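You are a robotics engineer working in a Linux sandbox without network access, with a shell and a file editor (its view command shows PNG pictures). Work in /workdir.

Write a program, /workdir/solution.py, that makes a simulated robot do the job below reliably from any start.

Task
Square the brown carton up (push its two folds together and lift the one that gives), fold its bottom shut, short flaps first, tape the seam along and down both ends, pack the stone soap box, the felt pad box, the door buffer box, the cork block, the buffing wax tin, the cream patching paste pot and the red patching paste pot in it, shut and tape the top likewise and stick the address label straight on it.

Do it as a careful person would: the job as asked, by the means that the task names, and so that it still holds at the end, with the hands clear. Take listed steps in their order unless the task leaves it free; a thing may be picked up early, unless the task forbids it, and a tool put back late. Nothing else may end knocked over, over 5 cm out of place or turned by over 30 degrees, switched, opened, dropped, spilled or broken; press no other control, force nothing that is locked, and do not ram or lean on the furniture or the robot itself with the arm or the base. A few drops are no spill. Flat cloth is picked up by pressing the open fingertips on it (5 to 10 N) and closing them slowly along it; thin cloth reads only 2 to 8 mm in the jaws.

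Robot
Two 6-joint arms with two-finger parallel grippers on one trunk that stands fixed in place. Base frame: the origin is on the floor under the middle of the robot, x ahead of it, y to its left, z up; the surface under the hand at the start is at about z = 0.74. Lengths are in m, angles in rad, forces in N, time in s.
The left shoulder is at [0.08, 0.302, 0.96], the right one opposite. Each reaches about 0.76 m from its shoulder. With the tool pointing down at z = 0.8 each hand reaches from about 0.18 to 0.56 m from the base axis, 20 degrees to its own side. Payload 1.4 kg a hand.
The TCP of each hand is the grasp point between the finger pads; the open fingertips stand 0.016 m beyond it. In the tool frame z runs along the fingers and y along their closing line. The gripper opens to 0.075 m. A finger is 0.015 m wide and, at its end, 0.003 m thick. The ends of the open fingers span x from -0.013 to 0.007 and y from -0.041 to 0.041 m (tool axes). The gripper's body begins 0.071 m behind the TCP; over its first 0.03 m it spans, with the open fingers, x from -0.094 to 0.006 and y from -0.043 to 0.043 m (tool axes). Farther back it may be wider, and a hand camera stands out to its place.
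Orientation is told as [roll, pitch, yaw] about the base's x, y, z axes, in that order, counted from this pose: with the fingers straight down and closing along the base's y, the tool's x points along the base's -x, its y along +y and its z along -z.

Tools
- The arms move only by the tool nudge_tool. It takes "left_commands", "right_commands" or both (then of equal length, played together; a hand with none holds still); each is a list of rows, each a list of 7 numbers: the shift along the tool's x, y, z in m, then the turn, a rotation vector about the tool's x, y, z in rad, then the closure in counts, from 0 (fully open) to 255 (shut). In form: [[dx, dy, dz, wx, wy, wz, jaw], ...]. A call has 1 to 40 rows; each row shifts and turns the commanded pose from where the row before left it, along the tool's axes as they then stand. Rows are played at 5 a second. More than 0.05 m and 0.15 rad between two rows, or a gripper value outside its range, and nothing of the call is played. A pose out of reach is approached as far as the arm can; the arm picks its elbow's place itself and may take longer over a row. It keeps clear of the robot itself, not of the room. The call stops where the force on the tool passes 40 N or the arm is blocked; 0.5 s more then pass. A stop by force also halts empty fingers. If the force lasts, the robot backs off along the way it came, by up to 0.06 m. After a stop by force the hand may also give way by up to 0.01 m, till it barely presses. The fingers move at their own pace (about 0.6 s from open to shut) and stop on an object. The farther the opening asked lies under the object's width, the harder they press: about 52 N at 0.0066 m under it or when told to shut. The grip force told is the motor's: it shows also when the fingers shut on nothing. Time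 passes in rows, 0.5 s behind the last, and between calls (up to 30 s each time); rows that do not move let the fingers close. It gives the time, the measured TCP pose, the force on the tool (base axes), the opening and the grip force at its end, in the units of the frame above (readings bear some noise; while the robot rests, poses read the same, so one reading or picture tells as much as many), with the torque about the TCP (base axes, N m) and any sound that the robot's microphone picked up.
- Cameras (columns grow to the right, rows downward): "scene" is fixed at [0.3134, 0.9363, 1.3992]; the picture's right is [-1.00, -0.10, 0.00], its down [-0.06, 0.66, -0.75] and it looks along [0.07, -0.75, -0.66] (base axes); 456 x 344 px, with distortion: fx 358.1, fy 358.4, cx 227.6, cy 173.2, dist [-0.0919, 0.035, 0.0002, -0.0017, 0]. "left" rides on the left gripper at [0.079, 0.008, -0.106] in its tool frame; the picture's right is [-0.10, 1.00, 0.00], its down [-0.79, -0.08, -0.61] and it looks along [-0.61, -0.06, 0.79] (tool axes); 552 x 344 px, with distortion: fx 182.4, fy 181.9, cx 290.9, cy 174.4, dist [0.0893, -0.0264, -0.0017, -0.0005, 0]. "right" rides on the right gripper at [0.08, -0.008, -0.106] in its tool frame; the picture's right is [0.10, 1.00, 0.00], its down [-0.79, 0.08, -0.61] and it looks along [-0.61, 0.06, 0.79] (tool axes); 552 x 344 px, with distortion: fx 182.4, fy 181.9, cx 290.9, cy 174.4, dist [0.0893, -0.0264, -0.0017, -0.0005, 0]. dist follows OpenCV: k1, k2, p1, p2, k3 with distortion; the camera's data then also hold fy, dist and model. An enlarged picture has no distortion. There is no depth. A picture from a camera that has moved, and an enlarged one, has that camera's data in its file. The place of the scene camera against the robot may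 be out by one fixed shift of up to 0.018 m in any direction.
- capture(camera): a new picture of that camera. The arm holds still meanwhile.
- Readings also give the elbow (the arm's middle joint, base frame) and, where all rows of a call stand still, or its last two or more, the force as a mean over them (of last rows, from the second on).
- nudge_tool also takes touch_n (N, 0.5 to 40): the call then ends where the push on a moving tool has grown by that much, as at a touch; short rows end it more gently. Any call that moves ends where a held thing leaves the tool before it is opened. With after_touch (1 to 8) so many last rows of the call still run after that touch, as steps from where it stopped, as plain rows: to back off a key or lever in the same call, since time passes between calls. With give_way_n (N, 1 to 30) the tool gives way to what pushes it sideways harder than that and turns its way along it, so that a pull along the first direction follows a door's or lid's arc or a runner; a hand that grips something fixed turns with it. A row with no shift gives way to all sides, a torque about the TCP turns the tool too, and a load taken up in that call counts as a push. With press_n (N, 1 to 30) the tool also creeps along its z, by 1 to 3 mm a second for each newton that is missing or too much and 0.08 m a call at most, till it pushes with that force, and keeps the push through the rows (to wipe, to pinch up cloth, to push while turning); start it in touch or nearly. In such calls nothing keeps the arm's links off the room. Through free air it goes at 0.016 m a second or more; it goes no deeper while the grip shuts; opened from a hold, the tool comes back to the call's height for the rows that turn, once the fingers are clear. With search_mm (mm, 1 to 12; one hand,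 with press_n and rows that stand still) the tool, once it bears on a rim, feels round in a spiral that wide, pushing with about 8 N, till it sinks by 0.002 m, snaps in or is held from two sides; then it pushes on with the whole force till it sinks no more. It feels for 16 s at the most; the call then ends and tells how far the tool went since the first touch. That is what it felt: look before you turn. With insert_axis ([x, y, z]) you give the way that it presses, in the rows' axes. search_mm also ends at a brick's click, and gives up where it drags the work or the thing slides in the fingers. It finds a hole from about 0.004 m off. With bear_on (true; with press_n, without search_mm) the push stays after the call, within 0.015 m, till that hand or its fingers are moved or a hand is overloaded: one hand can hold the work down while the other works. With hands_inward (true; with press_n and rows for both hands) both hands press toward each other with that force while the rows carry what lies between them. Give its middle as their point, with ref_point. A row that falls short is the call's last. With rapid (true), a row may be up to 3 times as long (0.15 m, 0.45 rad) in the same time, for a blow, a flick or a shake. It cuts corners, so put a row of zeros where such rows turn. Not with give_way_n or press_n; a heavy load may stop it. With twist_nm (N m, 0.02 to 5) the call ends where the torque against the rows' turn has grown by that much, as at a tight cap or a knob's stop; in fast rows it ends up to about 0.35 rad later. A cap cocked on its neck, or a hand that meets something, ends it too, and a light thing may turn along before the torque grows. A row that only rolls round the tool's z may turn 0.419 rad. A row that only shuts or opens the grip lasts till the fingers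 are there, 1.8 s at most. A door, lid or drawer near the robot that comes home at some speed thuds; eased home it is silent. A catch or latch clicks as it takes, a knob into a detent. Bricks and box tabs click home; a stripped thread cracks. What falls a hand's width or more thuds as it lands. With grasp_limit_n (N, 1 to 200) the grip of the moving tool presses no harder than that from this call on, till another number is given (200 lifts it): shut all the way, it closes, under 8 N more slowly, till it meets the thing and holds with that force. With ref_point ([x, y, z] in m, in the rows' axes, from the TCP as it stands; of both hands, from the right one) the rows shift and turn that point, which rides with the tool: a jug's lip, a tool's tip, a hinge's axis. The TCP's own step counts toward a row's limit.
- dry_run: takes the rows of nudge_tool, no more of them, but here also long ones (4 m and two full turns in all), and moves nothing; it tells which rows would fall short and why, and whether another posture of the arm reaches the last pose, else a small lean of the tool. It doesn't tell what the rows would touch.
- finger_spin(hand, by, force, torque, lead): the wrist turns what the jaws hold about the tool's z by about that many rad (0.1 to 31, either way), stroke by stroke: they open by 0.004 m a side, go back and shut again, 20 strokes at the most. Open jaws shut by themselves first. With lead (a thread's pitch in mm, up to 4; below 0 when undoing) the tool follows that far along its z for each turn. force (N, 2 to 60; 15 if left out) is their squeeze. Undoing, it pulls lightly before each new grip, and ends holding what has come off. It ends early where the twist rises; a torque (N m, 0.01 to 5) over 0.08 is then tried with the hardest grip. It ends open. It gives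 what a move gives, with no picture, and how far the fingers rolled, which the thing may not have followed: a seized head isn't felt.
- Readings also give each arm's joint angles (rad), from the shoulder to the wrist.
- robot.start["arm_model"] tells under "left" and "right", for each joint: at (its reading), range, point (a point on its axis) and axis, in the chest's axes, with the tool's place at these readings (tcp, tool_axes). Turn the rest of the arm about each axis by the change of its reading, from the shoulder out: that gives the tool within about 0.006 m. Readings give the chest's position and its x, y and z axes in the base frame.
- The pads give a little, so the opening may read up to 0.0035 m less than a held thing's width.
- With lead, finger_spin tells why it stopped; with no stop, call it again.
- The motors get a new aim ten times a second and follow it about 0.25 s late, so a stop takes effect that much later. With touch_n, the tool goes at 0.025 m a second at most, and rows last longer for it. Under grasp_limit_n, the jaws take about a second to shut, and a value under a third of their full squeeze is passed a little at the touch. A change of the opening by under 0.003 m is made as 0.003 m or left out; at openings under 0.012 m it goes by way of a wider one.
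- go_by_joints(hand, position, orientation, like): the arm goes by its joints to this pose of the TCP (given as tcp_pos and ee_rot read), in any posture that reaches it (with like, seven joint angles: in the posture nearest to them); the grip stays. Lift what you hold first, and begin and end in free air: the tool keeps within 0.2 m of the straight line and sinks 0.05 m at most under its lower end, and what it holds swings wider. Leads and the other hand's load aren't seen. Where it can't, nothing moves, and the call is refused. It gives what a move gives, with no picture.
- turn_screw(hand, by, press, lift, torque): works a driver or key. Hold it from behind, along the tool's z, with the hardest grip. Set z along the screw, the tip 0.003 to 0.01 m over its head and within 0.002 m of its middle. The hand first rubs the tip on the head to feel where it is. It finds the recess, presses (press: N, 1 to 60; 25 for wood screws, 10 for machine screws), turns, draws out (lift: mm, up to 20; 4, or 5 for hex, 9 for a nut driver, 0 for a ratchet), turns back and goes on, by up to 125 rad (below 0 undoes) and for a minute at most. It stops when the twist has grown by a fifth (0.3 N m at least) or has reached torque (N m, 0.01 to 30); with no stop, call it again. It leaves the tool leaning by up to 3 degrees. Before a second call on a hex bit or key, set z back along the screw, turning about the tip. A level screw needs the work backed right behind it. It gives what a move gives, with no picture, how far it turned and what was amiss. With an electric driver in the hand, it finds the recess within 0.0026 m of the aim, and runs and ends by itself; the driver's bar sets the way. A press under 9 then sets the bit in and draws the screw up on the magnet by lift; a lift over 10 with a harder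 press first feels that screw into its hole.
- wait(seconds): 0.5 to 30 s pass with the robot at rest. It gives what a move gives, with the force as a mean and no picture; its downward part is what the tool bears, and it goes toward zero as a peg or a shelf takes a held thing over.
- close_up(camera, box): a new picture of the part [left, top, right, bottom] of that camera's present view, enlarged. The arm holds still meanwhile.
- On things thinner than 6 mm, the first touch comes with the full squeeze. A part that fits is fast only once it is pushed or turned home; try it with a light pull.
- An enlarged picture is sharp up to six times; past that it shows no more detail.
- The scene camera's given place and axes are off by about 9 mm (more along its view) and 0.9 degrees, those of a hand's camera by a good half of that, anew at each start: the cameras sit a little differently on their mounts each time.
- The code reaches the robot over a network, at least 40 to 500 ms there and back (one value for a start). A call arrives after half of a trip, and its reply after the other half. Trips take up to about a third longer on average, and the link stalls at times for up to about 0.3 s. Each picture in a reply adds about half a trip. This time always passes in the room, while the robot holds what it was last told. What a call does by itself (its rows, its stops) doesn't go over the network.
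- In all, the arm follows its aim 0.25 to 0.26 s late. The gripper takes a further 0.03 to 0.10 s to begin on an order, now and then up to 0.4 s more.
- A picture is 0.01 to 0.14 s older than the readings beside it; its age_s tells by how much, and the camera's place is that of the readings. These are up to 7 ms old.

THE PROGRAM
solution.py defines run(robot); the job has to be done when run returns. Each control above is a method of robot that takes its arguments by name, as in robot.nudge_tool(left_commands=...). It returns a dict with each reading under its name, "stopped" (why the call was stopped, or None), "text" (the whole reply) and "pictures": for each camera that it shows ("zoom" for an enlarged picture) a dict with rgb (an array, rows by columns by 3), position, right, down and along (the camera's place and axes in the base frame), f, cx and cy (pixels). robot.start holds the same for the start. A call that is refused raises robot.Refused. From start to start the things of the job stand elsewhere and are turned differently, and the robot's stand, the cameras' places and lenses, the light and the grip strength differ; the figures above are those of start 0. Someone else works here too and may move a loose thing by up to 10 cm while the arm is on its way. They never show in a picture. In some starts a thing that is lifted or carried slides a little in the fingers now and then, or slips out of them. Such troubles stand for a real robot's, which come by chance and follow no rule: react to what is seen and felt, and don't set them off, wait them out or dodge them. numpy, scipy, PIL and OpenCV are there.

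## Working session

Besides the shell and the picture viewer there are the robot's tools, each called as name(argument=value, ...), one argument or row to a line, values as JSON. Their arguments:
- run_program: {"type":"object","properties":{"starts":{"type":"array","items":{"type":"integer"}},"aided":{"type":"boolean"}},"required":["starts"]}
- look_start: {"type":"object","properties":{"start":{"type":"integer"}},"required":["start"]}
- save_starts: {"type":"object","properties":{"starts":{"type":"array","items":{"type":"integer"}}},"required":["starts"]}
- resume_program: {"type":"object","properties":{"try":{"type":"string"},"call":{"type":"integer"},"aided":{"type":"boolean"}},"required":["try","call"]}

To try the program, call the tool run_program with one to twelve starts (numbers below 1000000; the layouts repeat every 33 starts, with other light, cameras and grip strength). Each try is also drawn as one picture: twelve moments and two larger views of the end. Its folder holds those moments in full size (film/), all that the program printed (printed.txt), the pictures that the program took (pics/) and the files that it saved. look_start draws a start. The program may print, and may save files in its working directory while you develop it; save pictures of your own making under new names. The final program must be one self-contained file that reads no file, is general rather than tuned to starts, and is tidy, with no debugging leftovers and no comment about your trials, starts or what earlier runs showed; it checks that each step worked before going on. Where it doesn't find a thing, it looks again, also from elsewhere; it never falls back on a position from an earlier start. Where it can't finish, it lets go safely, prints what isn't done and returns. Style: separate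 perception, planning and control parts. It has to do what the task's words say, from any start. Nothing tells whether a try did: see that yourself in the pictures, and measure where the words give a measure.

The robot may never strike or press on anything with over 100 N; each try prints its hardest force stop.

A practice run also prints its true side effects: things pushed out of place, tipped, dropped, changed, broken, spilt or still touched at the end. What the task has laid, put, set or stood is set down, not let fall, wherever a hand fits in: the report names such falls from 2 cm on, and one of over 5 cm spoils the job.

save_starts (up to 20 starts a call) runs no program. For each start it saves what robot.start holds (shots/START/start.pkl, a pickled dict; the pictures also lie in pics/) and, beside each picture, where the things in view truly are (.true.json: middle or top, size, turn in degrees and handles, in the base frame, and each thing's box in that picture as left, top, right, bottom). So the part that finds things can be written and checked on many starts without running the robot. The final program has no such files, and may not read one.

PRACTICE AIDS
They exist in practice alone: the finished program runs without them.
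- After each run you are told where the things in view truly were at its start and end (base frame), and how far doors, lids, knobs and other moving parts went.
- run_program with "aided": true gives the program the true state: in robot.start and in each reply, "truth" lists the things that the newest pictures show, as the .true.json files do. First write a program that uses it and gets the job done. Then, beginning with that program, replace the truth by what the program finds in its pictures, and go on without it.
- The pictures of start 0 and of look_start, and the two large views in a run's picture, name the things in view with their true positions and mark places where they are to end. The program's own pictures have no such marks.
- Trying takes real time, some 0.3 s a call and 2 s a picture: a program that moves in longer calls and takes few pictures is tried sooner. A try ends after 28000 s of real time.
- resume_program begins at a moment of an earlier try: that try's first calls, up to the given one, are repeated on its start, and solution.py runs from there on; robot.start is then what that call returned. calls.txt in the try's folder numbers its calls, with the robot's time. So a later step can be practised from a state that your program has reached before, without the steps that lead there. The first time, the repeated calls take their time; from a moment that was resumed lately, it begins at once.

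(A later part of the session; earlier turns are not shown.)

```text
truly, parts that move: brown carton back wall turns from 90 (shut) to 0 (open) degrees: 178 at the start, 178 to 178 on the way, 178 at the end; brown carton back bottom flap turns from 90 (shut) to 0 (open) degrees: 0 at the start, 0 to 0 on the way, 0 at the end; brown carton back top flap turns from 90 (shut) to 0 (open) degrees: 0 at the start, 0 to 0 on the way, 0 at the end; brown carton front bottom flap turns from 90 (shut) to 0 (open) degrees: 0 at the start, 0 to 0 on the way, 0 at the end; brown carton left wall turns from 90 (shut) to 0 (open) degrees: 2 at the start, 2 to 2 on the way, 2 at the end; brown carton left bottom flap turns from 90 (shut) to 0 (open) degrees: 0 at the start, 0 to 0 on the way, 0 at the end; brown carton left top flap turns from 90 (shut) to 0 (open) degrees: 0 at the start, 0 to 0 on the way, 0 at the end; brown carton front top flap turns from 90 (shut) to 0 (open) degrees: 0 at the start, 0 to 0 on the way, 0 at the end
Stopped: the cork block can't be found. Not done: find the things, make room, square the carton up, stand it up, fold its bottom shut, tape the bottom, turn it over, pack it, fold its top shut, tape the top, put the tape gun back, stick the label on.

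start 149: the program ran to its end; ended at 1218 s after 511 calls; force stops 0; side effects: none; picture: runs/128_start149/film.png
truly, at the start (base frame, m): brown carton middle [0.427, 0.029, 0.742], turned -80.0 degrees; stone soap box middle [0.631, 0.442, 0.754], turned -2.0 degrees; brown carton inside top [0.383, 0.021, 0.818], turned -80.0 degrees; felt pad box middle [0.422, 0.213, 0.756], turned -161.0 degrees; door buffer box middle [0.434, 0.411, 0.752], turned 170.0 degrees; cork block middle [0.376, 0.324, 0.753], turned 8.0 degrees; buffing wax tin middle [0.537, 0.215, 0.755], turned -62.0 degrees; patching paste pot middle [0.646, 0.364, 0.76], turned 171.0 degrees; patching paste pot middle [0.608, 0.025, 0.76], turned 65.0 degrees; address label middle [0.498, -0.498, 0.815], turned -105.0 degrees; brown carton front bottom flap middle [0.339, 0.013, 0.742], turned to 0.0 degrees (shut 90.0, open 0.0); brown carton left bottom flap middle [0.337, 0.049, 0.748], turned to 0.0 degrees (shut 90.0, open 0.0); brown carton back bottom flap middle [0.365, -0.134, 0.751], turned to 0.0 degrees (shut 90.0, open 0.0); brown carton left wall middle [0.421, 0.063, 0.748], turned to 2.0 degrees (shut 90.0, open 0.0); brown carton back wall middle [0.453, -0.119, 0.751], turned to 178.0 degrees (shut 90.0, open 0.0); brown carton left top flap middle [0.505, 0.078, 0.748], turned to 0.0 degrees (shut 90.0, open 0.0)
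truly, at the end (base frame, m): brown carton middle [0.505, 0.089, 0.792], turned -88.0 degrees; stone soap box middle [0.397, 0.016, 0.761], turned -92.0 degrees; brown carton inside top [0.429, 0.086, 0.748], turned -88.0 degrees; felt pad box middle [0.389, 0.091, 0.761], turned 93.0 degrees; door buffer box middle [0.461, 0.159, 0.76], turned 94.0 degrees; cork block middle [0.467, 0.029, 0.76], turned 5.0 degrees; buffing wax tin middle [0.467, 0.102, 0.76], turned -136.0 degrees; patching paste pot middle [0.393, 0.086, 0.797], turned 74.0 degrees; patching paste pot middle [0.469, 0.07, 0.794], turned -20.0 degrees; address label middle [0.396, 0.086, 0.845], turned 2.0 degrees; red tape gun middle [0.458, -0.322, 0.769], turned 7.0 degrees; brown carton left wall middle [0.424, 0.194, 0.792], turned to 87.4 degrees (shut 90.0, open 0.0); brown carton back top flap middle [0.39, 0.078, 0.843], turned to 90.2 degrees (shut 90.0, open 0.0); brown carton front top flap middle [0.467, 0.087, 0.843], turned to 90.2 degrees (shut 90.0, open 0.0); brown carton left bottom flap middle [0.427, 0.156, 0.745], turned to 89.7 degrees (shut 90.0, open 0.0); brown carton back wall middle [0.352, 0.076, 0.792], turned to 92.6 degrees (shut 90.0, open 0.0)
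truly, parts that move: brown carton front bottom flap turns from 90 (shut) to 0 (open) degrees: 0 at the start, 0 to 90.4 on the way, 90.2 at the end; brown carton left bottom flap turns from 90 (shut) to 0 (open) degrees: 0 at the start, 0 to 154.9 on the way, 89.7 at the end; brown carton back bottom flap turns from 90 (shut) to 0 (open) degrees: 0 at the start, 0 to 90.4 on the way, 90 at the end; brown carton left wall turns from 90 (shut) to 0 (open) degrees: 2 at the start, 2 to 135 on the way, 87.4 at the end; brown carton back wall turns from 90 (shut) to 0 (open) degrees: 178 at the start, 45 to 178 on the way, 92.6 at the end; brown carton left top flap turns from 90 (shut) to 0 (open) degrees: 0 at the start, -87.1 to 150.8 on the way, 91.4 at the end; brown carton back top flap turns from 90 (shut) to 0 (open) degrees: 0 at the start, 0 to 90.4 on the way, 90.2 at the end; brown carton right bottom flap turns from 90 (shut) to 0 (open) degrees: -0 at the start, -0 to 152.4 on the way, 89.7 at the end
Done at 72 s: find the things.
Done at 202 s: make room.
Done at 269 s: square the carton up.
Done at 296 s: stand it up.
Done at 406 s: fold its bottom shut.
Done at 511 s: tape the bottom.
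Done at 562 s: turn it over.
Done at 868 s: pack it.
Done at 983 s: fold its top shut.
Done at 1089 s: tape the top.
Done at 1135 s: put the tape gun back.
Done at 1210 s: stick the label on.

start 150: the program ran to its end; ended at 1286 s after 530 calls; force stops 0; side effects: none; picture: runs/128_start150/film.png
truly, at the start (base frame, m): brown carton middle [0.429, 0.129, 0.742], turned -56.0 degrees; stone soap box middle [0.566, 0.324, 0.754], turned 37.0 degrees; brown carton inside top [0.392, 0.104, 0.818], turned -56.0 degrees; felt pad box middle [0.421, 0.532, 0.756], turned -9.0 degrees; door buffer box middle [0.721, 0.286, 0.752], turned 56.0 degrees; cork block middle [0.676, 0.146, 0.753], turned 108.0 degrees; buffing wax tin middle [0.436, 0.432, 0.755], turned 76.0 degrees; patching paste pot middle [0.474, 0.336, 0.76], turned 32.0 degrees; patching paste pot middle [0.651, 0.454, 0.76], turned 48.0 degrees; address label middle [0.62, -0.412, 0.815], turned -55.0 degrees; brown carton front bottom flap middle [0.356, 0.079, 0.742], turned to 0.0 degrees (shut 90.0, open 0.0); brown carton left bottom flap middle [0.339, 0.111, 0.748], turned to 0.0 degrees (shut 90.0, open 0.0); brown carton back bottom flap middle [0.439, -0.045, 0.751], turned to 0.0 degrees (shut 90.0, open 0.0); brown carton left wall middle [0.41, 0.158, 0.748], turned to 2.0 degrees (shut 90.0, open 0.0); brown carton back wall middle [0.513, 0.004, 0.751], turned to 178.0 degrees (shut 90.0, open 0.0); brown carton left top flap middle [0.48, 0.205, 0.748], turned to 0.0 degrees (shut 90.0, open 0.0)
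truly, at the end (base frame, m): brown carton middle [0.51, 0.097, 0.792], turned -84.0 degrees; stone soap box middle [0.406, 0.025, 0.761], turned -89.0 degrees; brown carton inside top [0.434, 0.089, 0.748], turned -84.0 degrees; felt pad box middle [0.392, 0.098, 0.762], turned -86.0 degrees; door buffer box middle [0.459, 0.167, 0.76], turned -86.0 degrees; cork block middle [0.482, 0.027, 0.76], turned 18.0 degrees; buffing wax tin middle [0.469, 0.101, 0.758], turned -25.0 degrees; patching paste pot middle [0.394, 0.086, 0.797], turned -60.0 degrees; patching paste pot middle [0.47, 0.092, 0.793], turned -46.0 degrees; address label middle [0.395, 0.084, 0.845], turned 6.0 degrees; brown carton left top flap middle [0.428, 0.159, 0.838], turned to 91.5 degrees (shut 90.0, open 0.0); brown carton left wall middle [0.422, 0.197, 0.792], turned to 87.4 degrees (shut 90.0, open 0.0); brown carton back top flap middle [0.396, 0.079, 0.843], turned to 90.1 degrees (shut 90.0, open 0.0); red tape gun middle [0.504, -0.22, 0.769], turned 7.0 degrees; brown carton front top flap middle [0.472, 0.093, 0.843], turned to 90.2 degrees (shut 90.0, open 0.0); brown carton left bottom flap middle [0.428, 0.159, 0.745], turned to 89.7 degrees (shut 90.0, open 0.0)
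truly, parts that move: brown carton front bottom flap turns from 90 (shut) to 0 (open) degrees: 0 at the start, 0 to 90.4 on the way, 90 at the end; brown carton left bottom flap turns from 90 (shut) to 0 (open) degrees: 0 at the start, 0 to 155.6 on the way, 89.7 at the end; brown carton back bottom flap turns from 90 (shut) to 0 (open) degrees: 0 at the start, 0 to 90.4 on the way, 90 at the end; brown carton left wall turns from 90 (shut) to 0 (open) degrees: 2 at the start, 2 to 135 on the way, 87.4 at the end; brown carton back wall turns from 90 (shut) to 0 (open) degrees: 178 at the start, 45 to 178 on the way, 92.6 at the end; brown carton left top flap turns from 90 (shut) to 0 (open) degrees: 0 at the start, -89.6 to 150.8 on the way, 91.5 at the end; brown carton front top flap turns from 90 (shut) to 0 (open) degrees: 0 at the start, 0 to 90.4 on the way, 90.2 at the end; brown carton right bottom flap turns from 90 (shut) to 0 (open) degrees: -0 at the start, -0 to 153.8 on the way, 89.7 at the end
Done at 76 s: find the things.
Done at 200 s: make room.
Done at 281 s: square the carton up.
Done at 309 s: stand it up.
Done at 425 s: fold its bottom shut.
Done at 534 s: tape the bottom.
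Done at 586 s: turn it over.
Done at 927 s: pack it.
Done at 1046 s: fold its top shut.
Done at 1153 s: tape the top.
Done at 1201 s: put the tape gun back.
Done at 1278 s: stick the label on.

start 151: the program ran to its end; ended at 1260 s after 519 calls; force stops 0; side effects: none; picture: runs/128_start151/film.png
truly, at the start (base frame, m): brown carton middle [0.466, 0.09, 0.742], turned -66.0 degrees; stone soap box middle [0.393, 0.341, 0.754], turned 166.0 degrees; brown carton inside top [0.425, 0.072, 0.818], turned -66.0 degrees; felt pad box middle [0.413, 0.466, 0.756], turned 72.0 degrees; door buffer box middle [0.593, 0.448, 0.752], turned -174.0 degrees; cork block middle [0.666, 0.075, 0.753], turned -144.0 degrees; buffing wax tin middle [0.497, 0.344, 0.755], turned -20.0 degrees; patching paste pot middle [0.392, 0.252, 0.76], turned 9.0 degrees; patching paste pot middle [0.624, 0.362, 0.76], turned 164.0 degrees; address label middle [0.454, -0.463, 0.815], turned -106.0 degrees; brown carton front bottom flap middle [0.385, 0.054, 0.742], turned to 0.0 degrees (shut 90.0, open 0.0); brown carton left bottom flap middle [0.374, 0.088, 0.748], turned to 0.0 degrees (shut 90.0, open 0.0); brown carton back bottom flap middle [0.446, -0.083, 0.751], turned to 0.0 degrees (shut 90.0, open 0.0); brown carton left wall middle [0.451, 0.123, 0.748], turned to 2.0 degrees (shut 90.0, open 0.0); brown carton back wall middle [0.527, -0.046, 0.751], turned to 178.0 degrees (shut 90.0, open 0.0); red tape gun middle [0.454, -0.269, 0.769], turned 7.0 degrees
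truly, at the end (base frame, m): brown carton middle [0.51, 0.083, 0.792], turned -86.0 degrees; stone soap box middle [0.404, 0.005, 0.761], turned 89.0 degrees; brown carton inside top [0.434, 0.077, 0.748], turned -86.0 degrees; felt pad box middle [0.395, 0.083, 0.762], turned -86.0 degrees; door buffer box middle [0.462, 0.148, 0.76], turned 92.0 degrees; cork block middle [0.481, 0.012, 0.76], turned -164.0 degrees; buffing wax tin middle [0.467, 0.085, 0.758], turned -101.0 degrees; patching paste pot middle [0.396, 0.08, 0.797], turned -71.0 degrees; patching paste pot middle [0.47, 0.083, 0.793], turned 75.0 degrees; address label middle [0.394, 0.08, 0.845], turned 4.0 degrees; brown carton left top flap middle [0.43, 0.148, 0.838], turned to 91.4 degrees (shut 90.0, open 0.0); brown carton left wall middle [0.425, 0.186, 0.792], turned to 87.4 degrees (shut 90.0, open 0.0); red tape gun middle [0.454, -0.273, 0.769], turned 7.0 degrees; label feeder middle [0.479, -0.471, 0.777], turned -106.0 degrees; brown carton back top flap middle [0.396, 0.068, 0.843], turned to 90.2 degrees (shut 90.0, open 0.0); brown carton front top flap middle [0.472, 0.08, 0.843], turned to 90.2 degrees (shut 90.0, open 0.0)
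truly, parts that move: brown carton front bottom flap turns from 90 (shut) to 0 (open) degrees: 0 at the start, 0 to 90.4 on the way, 90 at the end; brown carton left bottom flap turns from 90 (shut) to 0 (open) degrees: 0 at the start, 0 to 154.1 on the way, 89.7 at the end; brown carton back bottom flap turns from 90 (shut) to 0 (open) degrees: 0 at the start, 0 to 90.4 on the way, 90 at the end; brown carton left wall turns from 90 (shut) to 0 (open) degrees: 2 at the start, 2 to 135 on the way, 87.4 at the end; brown carton back wall turns from 90 (shut) to 0 (open) degrees: 178 at the start, 45 to 178 on the way, 92.6 at the end; brown carton left top flap turns from 90 (shut) to 0 (open) degrees: 0 at the start, -86.9 to 150.8 on the way, 91.4 at the end; brown carton right bottom flap turns from 90 (shut) to 0 (open) degrees: -0 at the start, -0 to 154.4 on the way, 89.7 at the end; brown carton front top flap turns from 90 (shut) to 0 (open) degrees: 0 at the start, 0 to 90.4 on the way, 90.2 at the end
Done at 72 s: find the things.
Done at 190 s: make room.
Done at 258 s: square the carton up.
Done at 290 s: stand it up.
Done at 400 s: fold its bottom shut.
Done at 505 s: tape the bottom.
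Done at 557 s: turn it over.
Done at 906 s: pack it.
Done at 1018 s: fold its top shut.
Done at 1123 s: tape the top.
Done at 1173 s: put the tape gun back.
Done at 1252 s: stick the label on.

start 152: the program ran to its end; ended at 1267 s after 547 calls; force stops 0; side effects: none; picture: runs/128_start152/film.png
truly, at the start (base frame, m): stone soap box middle [0.527, 0.357, 0.754], turned 128.0 degrees; brown carton inside top [0.417, 0.133, 0.818], turned -99.0 degrees; felt pad box middle [0.461, 0.497, 0.756], turned 115.0 degrees; door buffer box middle [0.666, 0.288, 0.752], turned -137.0 degrees; cork block middle [0.425, 0.392, 0.753], turned 3.0 degrees; buffing wax tin middle [0.334, 0.292, 0.755], turned -106.0 degrees; patching paste pot middle [0.333, 0.389, 0.76], turned 68.0 degrees; patching paste pot middle [0.608, 0.481, 0.76], turned -10.0 degrees; address label middle [0.562, -0.443, 0.815], turned -125.0 degrees; brown carton back bottom flap middle [0.349, -0.008, 0.751], turned to 0.0 degrees (shut 90.0, open 0.0); brown carton front bottom flap middle [0.373, 0.14, 0.742], turned to 0.0 degrees (shut 90.0, open 0.0); brown carton back wall middle [0.437, -0.022, 0.751], turned to 178.0 degrees (shut 90.0, open 0.0); brown carton left bottom flap middle [0.383, 0.174, 0.748], turned to 0.0 degrees (shut 90.0, open 0.0); brown carton left wall middle [0.466, 0.161, 0.748], turned to 2.0 degrees (shut 90.0, open 0.0); brown carton back top flap middle [0.525, -0.036, 0.751], turned to 0.0 degrees (shut 90.0, open 0.0); brown carton front top flap middle [0.549, 0.112, 0.742], turned to 0.0 degrees (shut 90.0, open 0.0)
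truly, at the end (base frame, m): brown carton middle [0.523, 0.056, 0.792], turned -91.0 degrees; stone soap box middle [0.409, -0.003, 0.761], turned 84.0 degrees; brown carton inside top [0.446, 0.057, 0.748], turned -91.0 degrees; felt pad box middle [0.408, 0.073, 0.762], turned -90.0 degrees; door buffer box middle [0.477, 0.127, 0.76], turned 88.0 degrees; cork block middle [0.483, -0.003, 0.76], turned -170.0 degrees; buffing wax tin middle [0.482, 0.065, 0.758], turned 172.0 degrees; patching paste pot middle [0.403, 0.065, 0.797], turned -38.0 degrees; patching paste pot middle [0.479, 0.074, 0.793], turned -115.0 degrees; address label middle [0.409, 0.057, 0.845], turned 0.0 degrees; brown carton left top flap middle [0.447, 0.131, 0.838], turned to 91.7 degrees (shut 90.0, open 0.0); brown carton left wall middle [0.448, 0.169, 0.792], turned to 89.7 degrees (shut 90.0, open 0.0); red tape gun middle [0.458, -0.271, 0.769], turned 6.0 degrees; brown carton back top flap middle [0.408, 0.057, 0.843], turned to 90.1 degrees (shut 90.0, open 0.0); brown carton front top flap middle [0.485, 0.057, 0.843], turned to 90.3 degrees (shut 90.0, open 0.0); brown carton left bottom flap middle [0.447, 0.131, 0.745], turned to 89.7 degrees (shut 90.0, open 0.0)
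truly, parts that move: brown carton back bottom flap turns from 90 (shut) to 0 (open) degrees: 0 at the start, 0 to 90.6 on the way, 90 at the end; brown carton front bottom flap turns from 90 (shut) to 0 (open) degrees: 0 at the start, 0 to 90.6 on the way, 90 at the end; brown carton back wall turns from 90 (shut) to 0 (open) degrees: 178 at the start, 45 to 178 on the way, 90.3 at the end; brown carton left bottom flap turns from 90 (shut) to 0 (open) degrees: 0 at the start, 0 to 154 on the way, 89.7 at the end; brown carton left wall turns from 90 (shut) to 0 (open) degrees: 2 at the start, 2 to 135 on the way, 89.7 at the end; brown carton back top flap turns from 90 (shut) to 0 (open) degrees: 0 at the start, -1.5 to 90.4 on the way, 90.1 at the end; brown carton front top flap turns from 90 (shut) to 0 (open) degrees: 0 at the start, -0.3 to 90.5 on the way, 90.3 at the end; brown carton left top flap turns from 90 (shut) to 0 (open) degrees: 0 at the start, -89.6 to 151 on the way, 91.7 at the end
Done at 68 s: find the things.
Done at 124 s: make room.
Done at 200 s: square the carton up.
Done at 227 s: stand it up.
Done at 335 s: fold its bottom shut.
Done at 439 s: tape the bottom.
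Done at 488 s: turn it over.
Recovering at 542 s: what the left hand held has left it.
Recovering at 784 s: what the left hand held has left it.
Done at 869 s: pack it.
Done at 1029 s: fold its top shut.
Done at 1135 s: tape the top.
Done at 1183 s: put the tape gun back.
Done at 1260 s: stick the label on.

start 153: the program ran to its end; ended at 1111 s after 514 calls; force stops 0; side effects: none; picture: runs/128_start153/film.png
truly, at the start (base frame, m): brown carton middle [0.411, 0.117, 0.742], turned -77.0 degrees; stone soap box middle [0.43, 0.313, 0.754], turned 106.0 degrees; brown carton inside top [0.368, 0.107, 0.818], turned -77.0 degrees; felt pad box middle [0.358, 0.515, 0.756], turned -68.0 degrees; door buffer box middle [0.486, 0.462, 0.752], turned 78.0 degrees; cork block middle [0.531, 0.368, 0.753], turned 69.0 degrees; buffing wax tin middle [0.573, 0.472, 0.755], turned 99.0 degrees; patching paste pot middle [0.597, 0.129, 0.76], turned 66.0 degrees; patching paste pot middle [0.616, 0.253, 0.76], turned 66.0 degrees; address label middle [0.407, -0.399, 0.815], turned -103.0 degrees; brown carton back bottom flap middle [0.359, -0.049, 0.751], turned to 0.0 degrees (shut 90.0, open 0.0); brown carton front bottom flap middle [0.325, 0.097, 0.742], turned to 0.0 degrees (shut 90.0, open 0.0); brown carton left bottom flap middle [0.321, 0.132, 0.748], turned to 0.0 degrees (shut 90.0, open 0.0); brown carton back wall middle [0.445, -0.029, 0.751], turned to 178.0 degrees (shut 90.0, open 0.0); brown carton left wall middle [0.404, 0.151, 0.748], turned to 2.0 degrees (shut 90.0, open 0.0); brown carton back top flap middle [0.532, -0.009, 0.751], turned to 0.0 degrees (shut 90.0, open 0.0)
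truly, at the end (base frame, m): brown carton middle [0.528, 0.077, 0.792], turned -89.0 degrees; stone soap box middle [0.417, 0.012, 0.761], turned 86.0 degrees; brown carton inside top [0.451, 0.075, 0.748], turned -89.0 degrees; felt pad box middle [0.411, 0.09, 0.762], turned 91.0 degrees; door buffer box middle [0.482, 0.148, 0.76], turned -91.0 degrees; cork block middle [0.492, 0.015, 0.76], turned 12.0 degrees; buffing wax tin middle [0.488, 0.081, 0.758], turned -3.0 degrees; patching paste pot middle [0.409, 0.081, 0.797], turned -10.0 degrees; patching paste pot middle [0.484, 0.081, 0.793], turned -16.0 degrees; address label middle [0.415, 0.073, 0.845], turned 0.0 degrees; label feeder middle [0.432, -0.405, 0.777], turned -103.0 degrees; brown carton left top flap middle [0.451, 0.146, 0.838], turned to 91.4 degrees (shut 90.0, open 0.0); brown carton left wall middle [0.449, 0.184, 0.792], turned to 87.4 degrees (shut 90.0, open 0.0); red tape gun middle [0.455, -0.221, 0.769], turned 7.0 degrees; brown carton back top flap middle [0.413, 0.068, 0.843], turned to 90.1 degrees (shut 90.0, open 0.0); brown carton front top flap middle [0.49, 0.076, 0.843], turned to 90.2 degrees (shut 90.0, open 0.0)
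truly, parts that move: brown carton back bottom flap turns from 90 (shut) to 0 (open) degrees: 0 at the start, -0.6 to 90.4 on the way, 90 at the end; brown carton front bottom flap turns from 90 (shut) to 0 (open) degrees: 0 at the start, -1.4 to 90.5 on the way, 90 at the end; brown carton left bottom flap turns from 90 (shut) to 0 (open) degrees: 0 at the start, 0 to 155.9 on the way, 89.7 at the end; brown carton back wall turns from 90 (shut) to 0 (open) degrees: 178 at the start, 45 to 178 on the way, 92.6 at the end; brown carton left wall turns from 90 (shut) to 0 (open) degrees: 2 at the start, 2 to 135 on the way, 87.4 at the end; brown carton back top flap turns from 90 (shut) to 0 (open) degrees: 0 at the start, -1.4 to 90.4 on the way, 90.1 at the end; brown carton left top flap turns from 90 (shut) to 0 (open) degrees: 0 at the start, -89.1 to 150.8 on the way, 91.4 at the end; brown carton front top flap turns from 90 (shut) to 0 (open) degrees: 0 at the start, -0.2 to 90.3 on the way, 90.2 at the end
Done at 57 s: find the things.
Done at 166 s: make room.
Done at 227 s: square the carton up.
Done at 257 s: stand it up.
Done at 382 s: fold its bottom shut.
Done at 478 s: tape the bottom.
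Done at 524 s: turn it over.
Done at 794 s: pack it.
Done at 895 s: fold its top shut.
Done at 992 s: tape the top.
Done at 1035 s: put the tape gun back.
Done at 1104 s: stick the label on.

start 154: the program ran to its end; ended at 1579 s after 692 calls; force stops 0; side effects: none; picture: runs/128_start154/film.png
truly, at the start (base frame, m): brown carton middle [0.472, 0.237, 0.742], turned -94.0 degrees; stone soap box middle [0.348, 0.449, 0.754], turned 56.0 degrees; brown carton inside top [0.428, 0.24, 0.818], turned -94.0 degrees; felt pad box middle [0.454, 0.477, 0.756], turned -55.0 degrees; door buffer box middle [0.478, 0.593, 0.752], turned 113.0 degrees; cork block middle [0.565, 0.435, 0.753], turned 64.0 degrees; buffing wax tin middle [0.386, 0.566, 0.755], turned -92.0 degrees; patching paste pot middle [0.65, 0.4, 0.76], turned -95.0 degrees; patching paste pot middle [0.624, 0.175, 0.76], turned -36.0 degrees; address label middle [0.389, -0.346, 0.815], turned -128.0 degrees; brown carton back bottom flap middle [0.375, 0.093, 0.751], turned to 0.0 degrees (shut 90.0, open 0.0); brown carton right bottom flap middle [0.376, 0.058, 0.744], turned to -0.0 degrees (shut 90.0, open 0.0); brown carton back wall middle [0.463, 0.088, 0.751], turned to 178.0 degrees (shut 90.0, open 0.0); brown carton front bottom flap middle [0.384, 0.243, 0.742], turned to 0.0 degrees (shut 90.0, open 0.0); brown carton left bottom flap middle [0.39, 0.278, 0.748], turned to 0.0 degrees (shut 90.0, open 0.0); red tape gun middle [0.454, -0.169, 0.769], turned 7.0 degrees
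truly, at the end (base frame, m): brown carton middle [0.511, 0.066, 0.792], turned -102.0 degrees; stone soap box middle [0.383, 0.026, 0.761], turned -108.0 degrees; brown carton inside top [0.436, 0.082, 0.748], turned -102.0 degrees; felt pad box middle [0.4, 0.102, 0.762], turned -103.0 degrees; door buffer box middle [0.482, 0.141, 0.76], turned 76.0 degrees; cork block middle [0.462, 0.004, 0.76], turned -1.0 degrees; buffing wax tin middle [0.471, 0.082, 0.758], turned 136.0 degrees; patching paste pot middle [0.397, 0.089, 0.797], turned -169.0 degrees; patching paste pot middle [0.474, 0.08, 0.793], turned -116.0 degrees; address label middle [0.411, 0.093, 0.845], turned -11.0 degrees; label feeder middle [0.409, -0.362, 0.777], turned -128.0 degrees; brown carton left top flap middle [0.453, 0.15, 0.838], turned to 91.4 degrees (shut 90.0, open 0.0); brown carton left wall middle [0.459, 0.188, 0.792], turned to 87.4 degrees (shut 90.0, open 0.0); brown carton back top flap middle [0.397, 0.084, 0.843], turned to 90.1 degrees (shut 90.0, open 0.0); red tape gun middle [0.452, -0.169, 0.769], turned 7.0 degrees; brown carton back wall middle [0.36, 0.092, 0.792], turned to 92.6 degrees (shut 90.0, open 0.0)
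truly, parts that move: brown carton back bottom flap turns from 90 (shut) to 0 (open) degrees: 0 at the start, -2.9 to 90.4 on the way, 90 at the end; brown carton right bottom flap turns from 90 (shut) to 0 (open) degrees: -0 at the start, -2.9 to 154.6 on the way, 89.7 at the end; brown carton back wall turns from 90 (shut) to 0 (open) degrees: 178 at the start, 45 to 178 on the way, 92.6 at the end; brown carton front bottom flap turns from 90 (shut) to 0 (open) degrees: 0 at the start, -2.8 to 90.4 on the way, 90.2 at the end; brown carton left bottom flap turns from 90 (shut) to 0 (open) degrees: 0 at the start, -2.6 to 153.3 on the way, 89.7 at the end; brown carton left wall turns from 90 (shut) to 0 (open) degrees: 2 at the start, 2 to 135 on the way, 87.4 at the end; brown carton left top flap turns from 90 (shut) to 0 (open) degrees: 0 at the start, -88.6 to 150.8 on the way, 91.4 at the end; brown carton right wall turns from 90 (shut) to 0 (open) degrees: 2 at the start, 2 to 135 on the way, 87.4 at the end
Done at 64 s: find the things.
Done at 144 s: make room.
Done at 220 s: square the carton up.
Done at 274 s: stand it up.
Done at 407 s: fold its bottom shut.
Done at 508 s: tape the bottom.
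Done at 556 s: turn it over.
Recovering at 628 s: what the left hand held has left it.
Done at 883 s: pack it.
Done at 988 s: fold its top shut.
Done at 1397 s: tape the top.
Done at 1465 s: put the tape gun back.
Done at 1572 s: stick the label on.

start 155: the program ran to its end; ended at 634 s after 255 calls; force stops 0; side effects: none; picture: runs/128_start155/film.png
truly, at the start (base frame, m): stone soap box middle [0.344, 0.462, 0.754], turned -29.0 degrees; brown carton inside top [0.44, 0.155, 0.818], turned -90.0 degrees; felt pad box middle [0.49, 0.51, 0.756], turned 140.0 degrees; door buffer box middle [0.671, 0.221, 0.752], turned 13.0 degrees; cork block middle [0.662, 0.002, 0.753], turned 145.0 degrees; buffing wax tin middle [0.456, 0.381, 0.755], turned -111.0 degrees; patching paste pot middle [0.62, 0.431, 0.76], turned -41.0 degrees; patching paste pot middle [0.502, 0.306, 0.76], turned 99.0 degrees; address label middle [0.56, -0.365, 0.815], turned -90.0 degrees; brown carton back bottom flap middle [0.396, 0.005, 0.751], turned to 0.0 degrees (shut 90.0, open 0.0); brown carton front bottom flap middle [0.396, 0.155, 0.742], turned to 0.0 degrees (shut 90.0, open 0.0); brown carton left bottom flap middle [0.4, 0.19, 0.748], turned to 0.0 degrees (shut 90.0, open 0.0); brown carton back wall middle [0.485, 0.005, 0.751], turned to 178.0 degrees (shut 90.0, open 0.0); brown carton left wall middle [0.485, 0.19, 0.748], turned to 2.0 degrees (shut 90.0, open 0.0); brown carton back top flap middle [0.574, 0.005, 0.751], turned to 0.0 degrees (shut 90.0, open 0.0); brown carton front top flap middle [0.574, 0.155, 0.742], turned to 0.0 degrees (shut 90.0, open 0.0)
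truly, at the end (base frame, m): brown carton middle [0.361, 0.003, 0.866], turned -33.0 degrees; stone soap box middle [0.344, 0.462, 0.754], turned -29.0 degrees; brown carton inside top [0.403, 0.068, 0.911], turned -33.0 degrees; felt pad box middle [0.49, 0.51, 0.756], turned 140.0 degrees; door buffer box middle [0.373, 0.361, 0.752], turned 11.0 degrees; cork block middle [0.514, 0.42, 0.753], turned 35.0 degrees; buffing wax tin middle [0.454, 0.38, 0.755], turned -111.0 degrees; patching paste pot middle [0.62, 0.431, 0.76], turned -41.0 degrees; patching paste pot middle [0.505, 0.303, 0.76], turned 100.0 degrees; address label middle [0.56, -0.365, 0.815], turned -90.0 degrees; brown carton left bottom flap middle [0.344, 0.081, 0.951], turned to 11.8 degrees (shut 90.0, open 0.0); red tape gun middle [0.358, -0.456, 0.769], turned 70.0 degrees; brown carton left wall middle [0.342, 0.089, 0.866], turned to 49.9 degrees (shut 90.0, open 0.0); brown carton back bottom flap middle [0.507, 0.051, 0.955], turned to -1.4 degrees (shut 90.0, open 0.0); brown carton front bottom flap middle [0.357, -0.003, 0.955], turned to -10.9 degrees (shut 90.0, open 0.0); label feeder middle [0.586, -0.365, 0.777], turned -90.0 degrees
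truly, parts that move: brown carton back bottom flap turns from 90 (shut) to 0 (open) degrees: 0 at the start, -4.9 to 0.2 on the way, -1.4 at the end; brown carton front bottom flap turns from 90 (shut) to 0 (open) degrees: 0 at the start, -11.4 to 1.3 on the way, -10.9 at the end; brown carton left bottom flap turns from 90 (shut) to 0 (open) degrees: 0 at the start, 0 to 24.8 on the way, 11.8 at the end; brown carton back wall turns from 90 (shut) to 0 (open) degrees: 178 at the start, 45 to 178 on the way, 159.6 at the end; brown carton left wall turns from 90 (shut) to 0 (open) degrees: 2 at the start, 2 to 135 on the way, 49.9 at the end; brown carton back top flap turns from 90 (shut) to 0 (open) degrees: 0 at the start, 0 to 0.1 on the way, 0.1 at the end; brown carton front top flap turns from 90 (shut) to 0 (open) degrees: 0 at the start, 0 to 1.2 on the way, 1.2 at the end; brown carton left top flap turns from 90 (shut) to 0 (open) degrees: 0 at the start, 0 to 3.8 on the way, 1.1 at the end
Done at 73 s: find the things.
Done at 209 s: make room.
Done at 297 s: square the carton up.
Recovering at 508 s: out of reach: row 3 (row 3: the arm would meet the robot's body.
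Done at 553 s: stand it up.
Stopped: the carton can't be made out. Not done: fold its bottom shut, tape the bottom, turn it over, pack it, fold its top shut, tape the top, put the tape gun back, stick the label on.

start 156: the program ran to its end; ended at 1106 s after 509 calls; force stops 0; side effects: none; picture: runs/128_start156/film.png
truly, at the start (base frame, m): brown carton middle [0.408, 0.092, 0.742], turned -75.0 degrees; stone soap box middle [0.506, 0.381, 0.754], turned -137.0 degrees; brown carton inside top [0.365, 0.081, 0.818], turned -75.0 degrees; felt pad box middle [0.687, 0.237, 0.756], turned -82.0 degrees; door buffer box middle [0.419, 0.338, 0.752], turned 110.0 degrees; cork block middle [0.616, 0.378, 0.753], turned -20.0 degrees; buffing wax tin middle [0.309, 0.337, 0.755], turned 35.0 degrees; patching paste pot middle [0.59, 0.488, 0.76], turned -72.0 degrees; patching paste pot middle [0.609, -0.019, 0.76], turned -178.0 degrees; address label middle [0.514, -0.439, 0.815], turned -72.0 degrees; brown carton back bottom flap middle [0.361, -0.075, 0.751], turned to 0.0 degrees (shut 90.0, open 0.0); brown carton front bottom flap middle [0.322, 0.07, 0.742], turned to 0.0 degrees (shut 90.0, open 0.0); brown carton left bottom flap middle [0.317, 0.104, 0.748], turned to 0.0 degrees (shut 90.0, open 0.0); brown carton back wall middle [0.447, -0.052, 0.751], turned to 178.0 degrees (shut 90.0, open 0.0); brown carton left wall middle [0.399, 0.126, 0.748], turned to 2.0 degrees (shut 90.0, open 0.0); brown carton back top flap middle [0.533, -0.03, 0.751], turned to 0.0 degrees (shut 90.0, open 0.0)
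truly, at the end (base frame, m): brown carton middle [0.526, 0.082, 0.792], turned -83.0 degrees; stone soap box middle [0.426, -0.001, 0.761], turned 95.0 degrees; brown carton inside top [0.45, 0.073, 0.748], turned -83.0 degrees; felt pad box middle [0.41, 0.077, 0.762], turned -86.0 degrees; door buffer box middle [0.48, 0.142, 0.76], turned -84.0 degrees; cork block middle [0.499, 0.008, 0.76], turned -161.0 degrees; buffing wax tin middle [0.489, 0.078, 0.758], turned -55.0 degrees; patching paste pot middle [0.413, 0.062, 0.797], turned -179.0 degrees; patching paste pot middle [0.487, 0.084, 0.793], turned 136.0 degrees; address label middle [0.414, 0.071, 0.845], turned 7.0 degrees; red tape gun middle [0.458, -0.271, 0.769], turned 7.0 degrees; label feeder middle [0.539, -0.431, 0.777], turned -72.0 degrees; brown carton back top flap middle [0.412, 0.062, 0.843], turned to 90.1 degrees (shut 90.0, open 0.0); brown carton front top flap middle [0.488, 0.078, 0.843], turned to 90.2 degrees (shut 90.0, open 0.0); brown carton left bottom flap middle [0.443, 0.143, 0.745], turned to 89.7 degrees (shut 90.0, open 0.0); brown carton back wall middle [0.374, 0.058, 0.792], turned to 92.6 degrees (shut 90.0, open 0.0)
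truly, parts that move: brown carton back bottom flap turns from 90 (shut) to 0 (open) degrees: 0 at the start, 0 to 90.4 on the way, 90 at the end; brown carton front bottom flap turns from 90 (shut) to 0 (open) degrees: 0 at the start, 0 to 90.4 on the way, 90 at the end; brown carton left bottom flap turns from 90 (shut) to 0 (open) degrees: 0 at the start, 0 to 154.8 on the way, 89.7 at the end; brown carton back wall turns from 90 (shut) to 0 (open) degrees: 178 at the start, 45 to 178 on the way, 92.6 at the end; brown carton left wall turns from 90 (shut) to 0 (open) degrees: 2 at the start, 2 to 135 on the way, 87.4 at the end; brown carton back top flap turns from 90 (shut) to 0 (open) degrees: 0 at the start, 0 to 90.4 on the way, 90.1 at the end; brown carton left top flap turns from 90 (shut) to 0 (open) degrees: 0 at the start, -88.5 to 150.8 on the way, 91.3 at the end; brown carton right bottom flap turns from 90 (shut) to 0 (open) degrees: -0 at the start, -0 to 155.2 on the way, 89.7 at the end
Done at 59 s: find the things.
Done at 164 s: make room.
Done at 226 s: square the carton up.
Done at 255 s: stand it up.
Done at 355 s: fold its bottom shut.
Done at 451 s: tape the bottom.
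Done at 498 s: turn it over.
Done at 770 s: pack it.
Done at 875 s: fold its top shut.
Done at 971 s: tape the top.
Done at 1032 s: put the tape gun back.
Done at 1100 s: stick the label on.

start 157: the program ran to its end; ended at 1222 s after 536 calls; force stops 0; side effects: none; picture: runs/128_start157/film.png
truly, at the start (base frame, m): brown carton middle [0.463, 0.04, 0.742], turned -89.0 degrees; stone soap box middle [0.337, 0.322, 0.754], turned -180.0 degrees; brown carton inside top [0.419, 0.039, 0.818], turned -89.0 degrees; felt pad box middle [0.436, 0.224, 0.756], turned -35.0 degrees; door buffer box middle [0.539, 0.409, 0.752], turned -81.0 degrees; cork block middle [0.625, 0.223, 0.753], turned 76.0 degrees; buffing wax tin middle [0.329, 0.191, 0.755], turned -1.0 degrees; patching paste pot middle [0.539, 0.263, 0.76], turned -29.0 degrees; patching paste pot middle [0.288, 0.081, 0.76], turned -37.0 degrees; address label middle [0.421, -0.534, 0.815], turned -92.0 degrees; brown carton back bottom flap middle [0.378, -0.112, 0.751], turned to 0.0 degrees (shut 90.0, open 0.0); brown carton front bottom flap middle [0.374, 0.038, 0.742], turned to 0.0 degrees (shut 90.0, open 0.0); brown carton left bottom flap middle [0.377, 0.073, 0.748], turned to 0.0 degrees (shut 90.0, open 0.0); brown carton back wall middle [0.467, -0.11, 0.751], turned to 178.0 degrees (shut 90.0, open 0.0); brown carton left wall middle [0.462, 0.075, 0.748], turned to 2.0 degrees (shut 90.0, open 0.0); brown carton back top flap middle [0.556, -0.107, 0.751], turned to 0.0 degrees (shut 90.0, open 0.0)
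truly, at the end (base frame, m): brown carton middle [0.521, 0.079, 0.792], turned -86.0 degrees; stone soap box middle [0.415, 0.006, 0.761], turned 93.0 degrees; brown carton inside top [0.444, 0.074, 0.748], turned -86.0 degrees; felt pad box middle [0.403, 0.082, 0.762], turned -89.0 degrees; door buffer box middle [0.472, 0.148, 0.76], turned 91.0 degrees; cork block middle [0.49, 0.01, 0.76], turned 16.0 degrees; buffing wax tin middle [0.479, 0.084, 0.758], turned -63.0 degrees; patching paste pot middle [0.403, 0.071, 0.797], turned -113.0 degrees; patching paste pot middle [0.477, 0.081, 0.793], turned -70.0 degrees; address label middle [0.413, 0.068, 0.845], turned 3.0 degrees; brown carton left top flap middle [0.441, 0.145, 0.838], turned to 91.4 degrees (shut 90.0, open 0.0); brown carton left wall middle [0.437, 0.183, 0.792], turned to 87.7 degrees (shut 90.0, open 0.0); red tape gun middle [0.458, -0.376, 0.769], turned 7.0 degrees; brown carton back top flap middle [0.406, 0.065, 0.843], turned to 90.1 degrees (shut 90.0, open 0.0); brown carton front top flap middle [0.483, 0.077, 0.843], turned to 90.2 degrees (shut 90.0, open 0.0); label feeder middle [0.447, -0.535, 0.777], turned -92.0 degrees
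truly, parts that move: brown carton back bottom flap turns from 90 (shut) to 0 (open) degrees: 0 at the start, 0 to 90.5 on the way, 90 at the end; brown carton front bottom flap turns from 90 (shut) to 0 (open) degrees: 0 at the start, 0 to 90.4 on the way, 90 at the end; brown carton left bottom flap turns from 90 (shut) to 0 (open) degrees: 0 at the start, 0 to 153.3 on the way, 89.7 at the end; brown carton back wall turns from 90 (shut) to 0 (open) degrees: 178 at the start, 45 to 178 on the way, 92.3 at the end; brown carton left wall turns from 90 (shut) to 0 (open) degrees: 2 at the start, 2 to 135 on the way, 87.7 at the end; brown carton back top flap turns from 90 (shut) to 0 (open) degrees: 0 at the start, -0.8 to 90.4 on the way, 90.1 at the end; brown carton right bottom flap turns from 90 (shut) to 0 (open) degrees: -0 at the start, -0 to 155.2 on the way, 89.7 at the end; brown carton right wall turns from 90 (shut) to 0 (open) degrees: 2 at the start, 2 to 135 on the way, 87.7 at the end
Done at 67 s: find the things.
Done at 243 s: make room.
Done at 307 s: square the carton up.
Done at 337 s: stand it up.
Done at 447 s: fold its bottom shut.
Done at 547 s: tape the bottom.
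Done at 596 s: turn it over.
Done at 885 s: pack it.
Done at 996 s: fold its top shut.
Done at 1094 s: tape the top.
Done at 1140 s: put the tape gun back.
Done at 1215 s: stick the label on.
```

```bash
cd /workdir; for r in runs/128_*; do echo "$(basename $r): $(sed -E 's/^Done at ([0-9]+) s.*/\1/' $r/printed.txt | cut -c1-170 | tr '\n' ' ')"; done
```

```text
128_start146: 66 190 255 281 389 489 536 819 927 1028 1070 1145 
128_start147: 76 272 352 385 497 603 652 937 1051 1157 1205 1280 
128_start148: Stopped: the cork block can't be found. Not done: find the things, make room, square the carton up, stand it up, fold its bottom shut, tape the bottom, turn it over, pack 
128_start149: 72 202 269 296 406 511 562 868 983 1089 1135 1210 
128_start150: 76 200 281 309 425 534 586 927 1046 1153 1201 1278 
128_start151: 72 190 258 290 400 505 557 906 1018 1123 1173 1252 
128_start152: 68 124 200 227 335 439 488 Recovering at 542 s: what the left hand held has left it. Recovering at 784 s: what the left hand held has left it. 869 1029 1135 1183 1260 
128_start153: 57 166 227 257 382 478 524 794 895 992 1035 1104 
128_start154: 64 144 220 274 407 508 556 Recovering at 628 s: what the left hand held has left it. 883 988 1397 1465 1572 
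128_start155: 73 209 297 Recovering at 508 s: out of reach: row 3 (row 3: the arm would meet the robot's body. 553 Stopped: the carton can't be made out. Not done: fold its bottom shut, tape the bottom, turn it over, pack it, fold its top shut, tape the top, put the tape gun back, sti 
128_start156: 59 164 226 255 355 451 498 770 875 971 1032 1100 
128_start157: 67 243 307 337 447 547 596 885 996 1094 1140 1215 
```

```bash
cd /workdir; ls runs | tail -15; cat runs/128_start148/printed.txt; ls runs/128_start148/pics | head -60; echo; cat runs/128_start155/printed.txt; wc -l src/*
```

```text
125_start122
126_start122
127_start108
128_start146
128_start147
128_start148
128_start149
128_start150
128_start151
128_start152
128_start153
128_start154
128_start155
128_start156
128_start157
Stopped: the cork block can't be found. Not done: find the things, make room, square the carton up, stand it up, fold its bottom shut, tape the bottom, turn it over, pack it, fold its top shut, tape the top, put the tape gun back, stick the label on.
000_left.json
000_left.png
000_right.json
000_right.png
000_scene.json
000_scene.png
002_left.json
002_left.png
003_zoom.json
003_zoom.png
004_right.json
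004_right.png
005_zoom.json
005_zoom.png
008_left.json
008_left.png
009_zoom.json
009_zoom.png
010_right.json
010_right.png
011_zoom.json
011_zoom.png
013_left.json
013_left.png
015_right.json
015_right.png
016_zoom.json
016_zoom.png
018_left.json
018_left.png
019_right.json
019_right.png
022_left.json
022_left.png
023_right.json
023_right.png
025_left.json
025_left.png
026_right.json
026_right.png
029_left.json
029_left.png
030_right.json
030_right.png
032_left.json
032_left.png
033_right.json
033_right.png
036_left.json
036_left.png
037_right.json
037_right.png
040_left.json
040_left.png
041_right.json
041_right.png
043_left.json
043_left.png
044_right.json
044_right.png

Done at 73 s: find the things.
Done at 209 s: make room.
Done at 297 s: square the carton up.
Recovering at 508 s: out of reach: row 3 (row 3: the arm would meet the robot's body.
Done at 553 s: stand it up.
Stopped: the carton can't be made out. Not done: fold its bottom shut, tape the bottom, turn it over, pack it, fold its top shut, tape the top, put the tape gun back, stick the label on.
    21 src/00_head.py
   205 src/10_geometry.py
   176 src/15_things.py
   282 src/20_control.py
   194 src/30_calibration.py
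   478 src/40_eyes.py
   519 src/50_planning.py
   388 src/60_job.py
   458 src/70_flow.py
  2721 total
```

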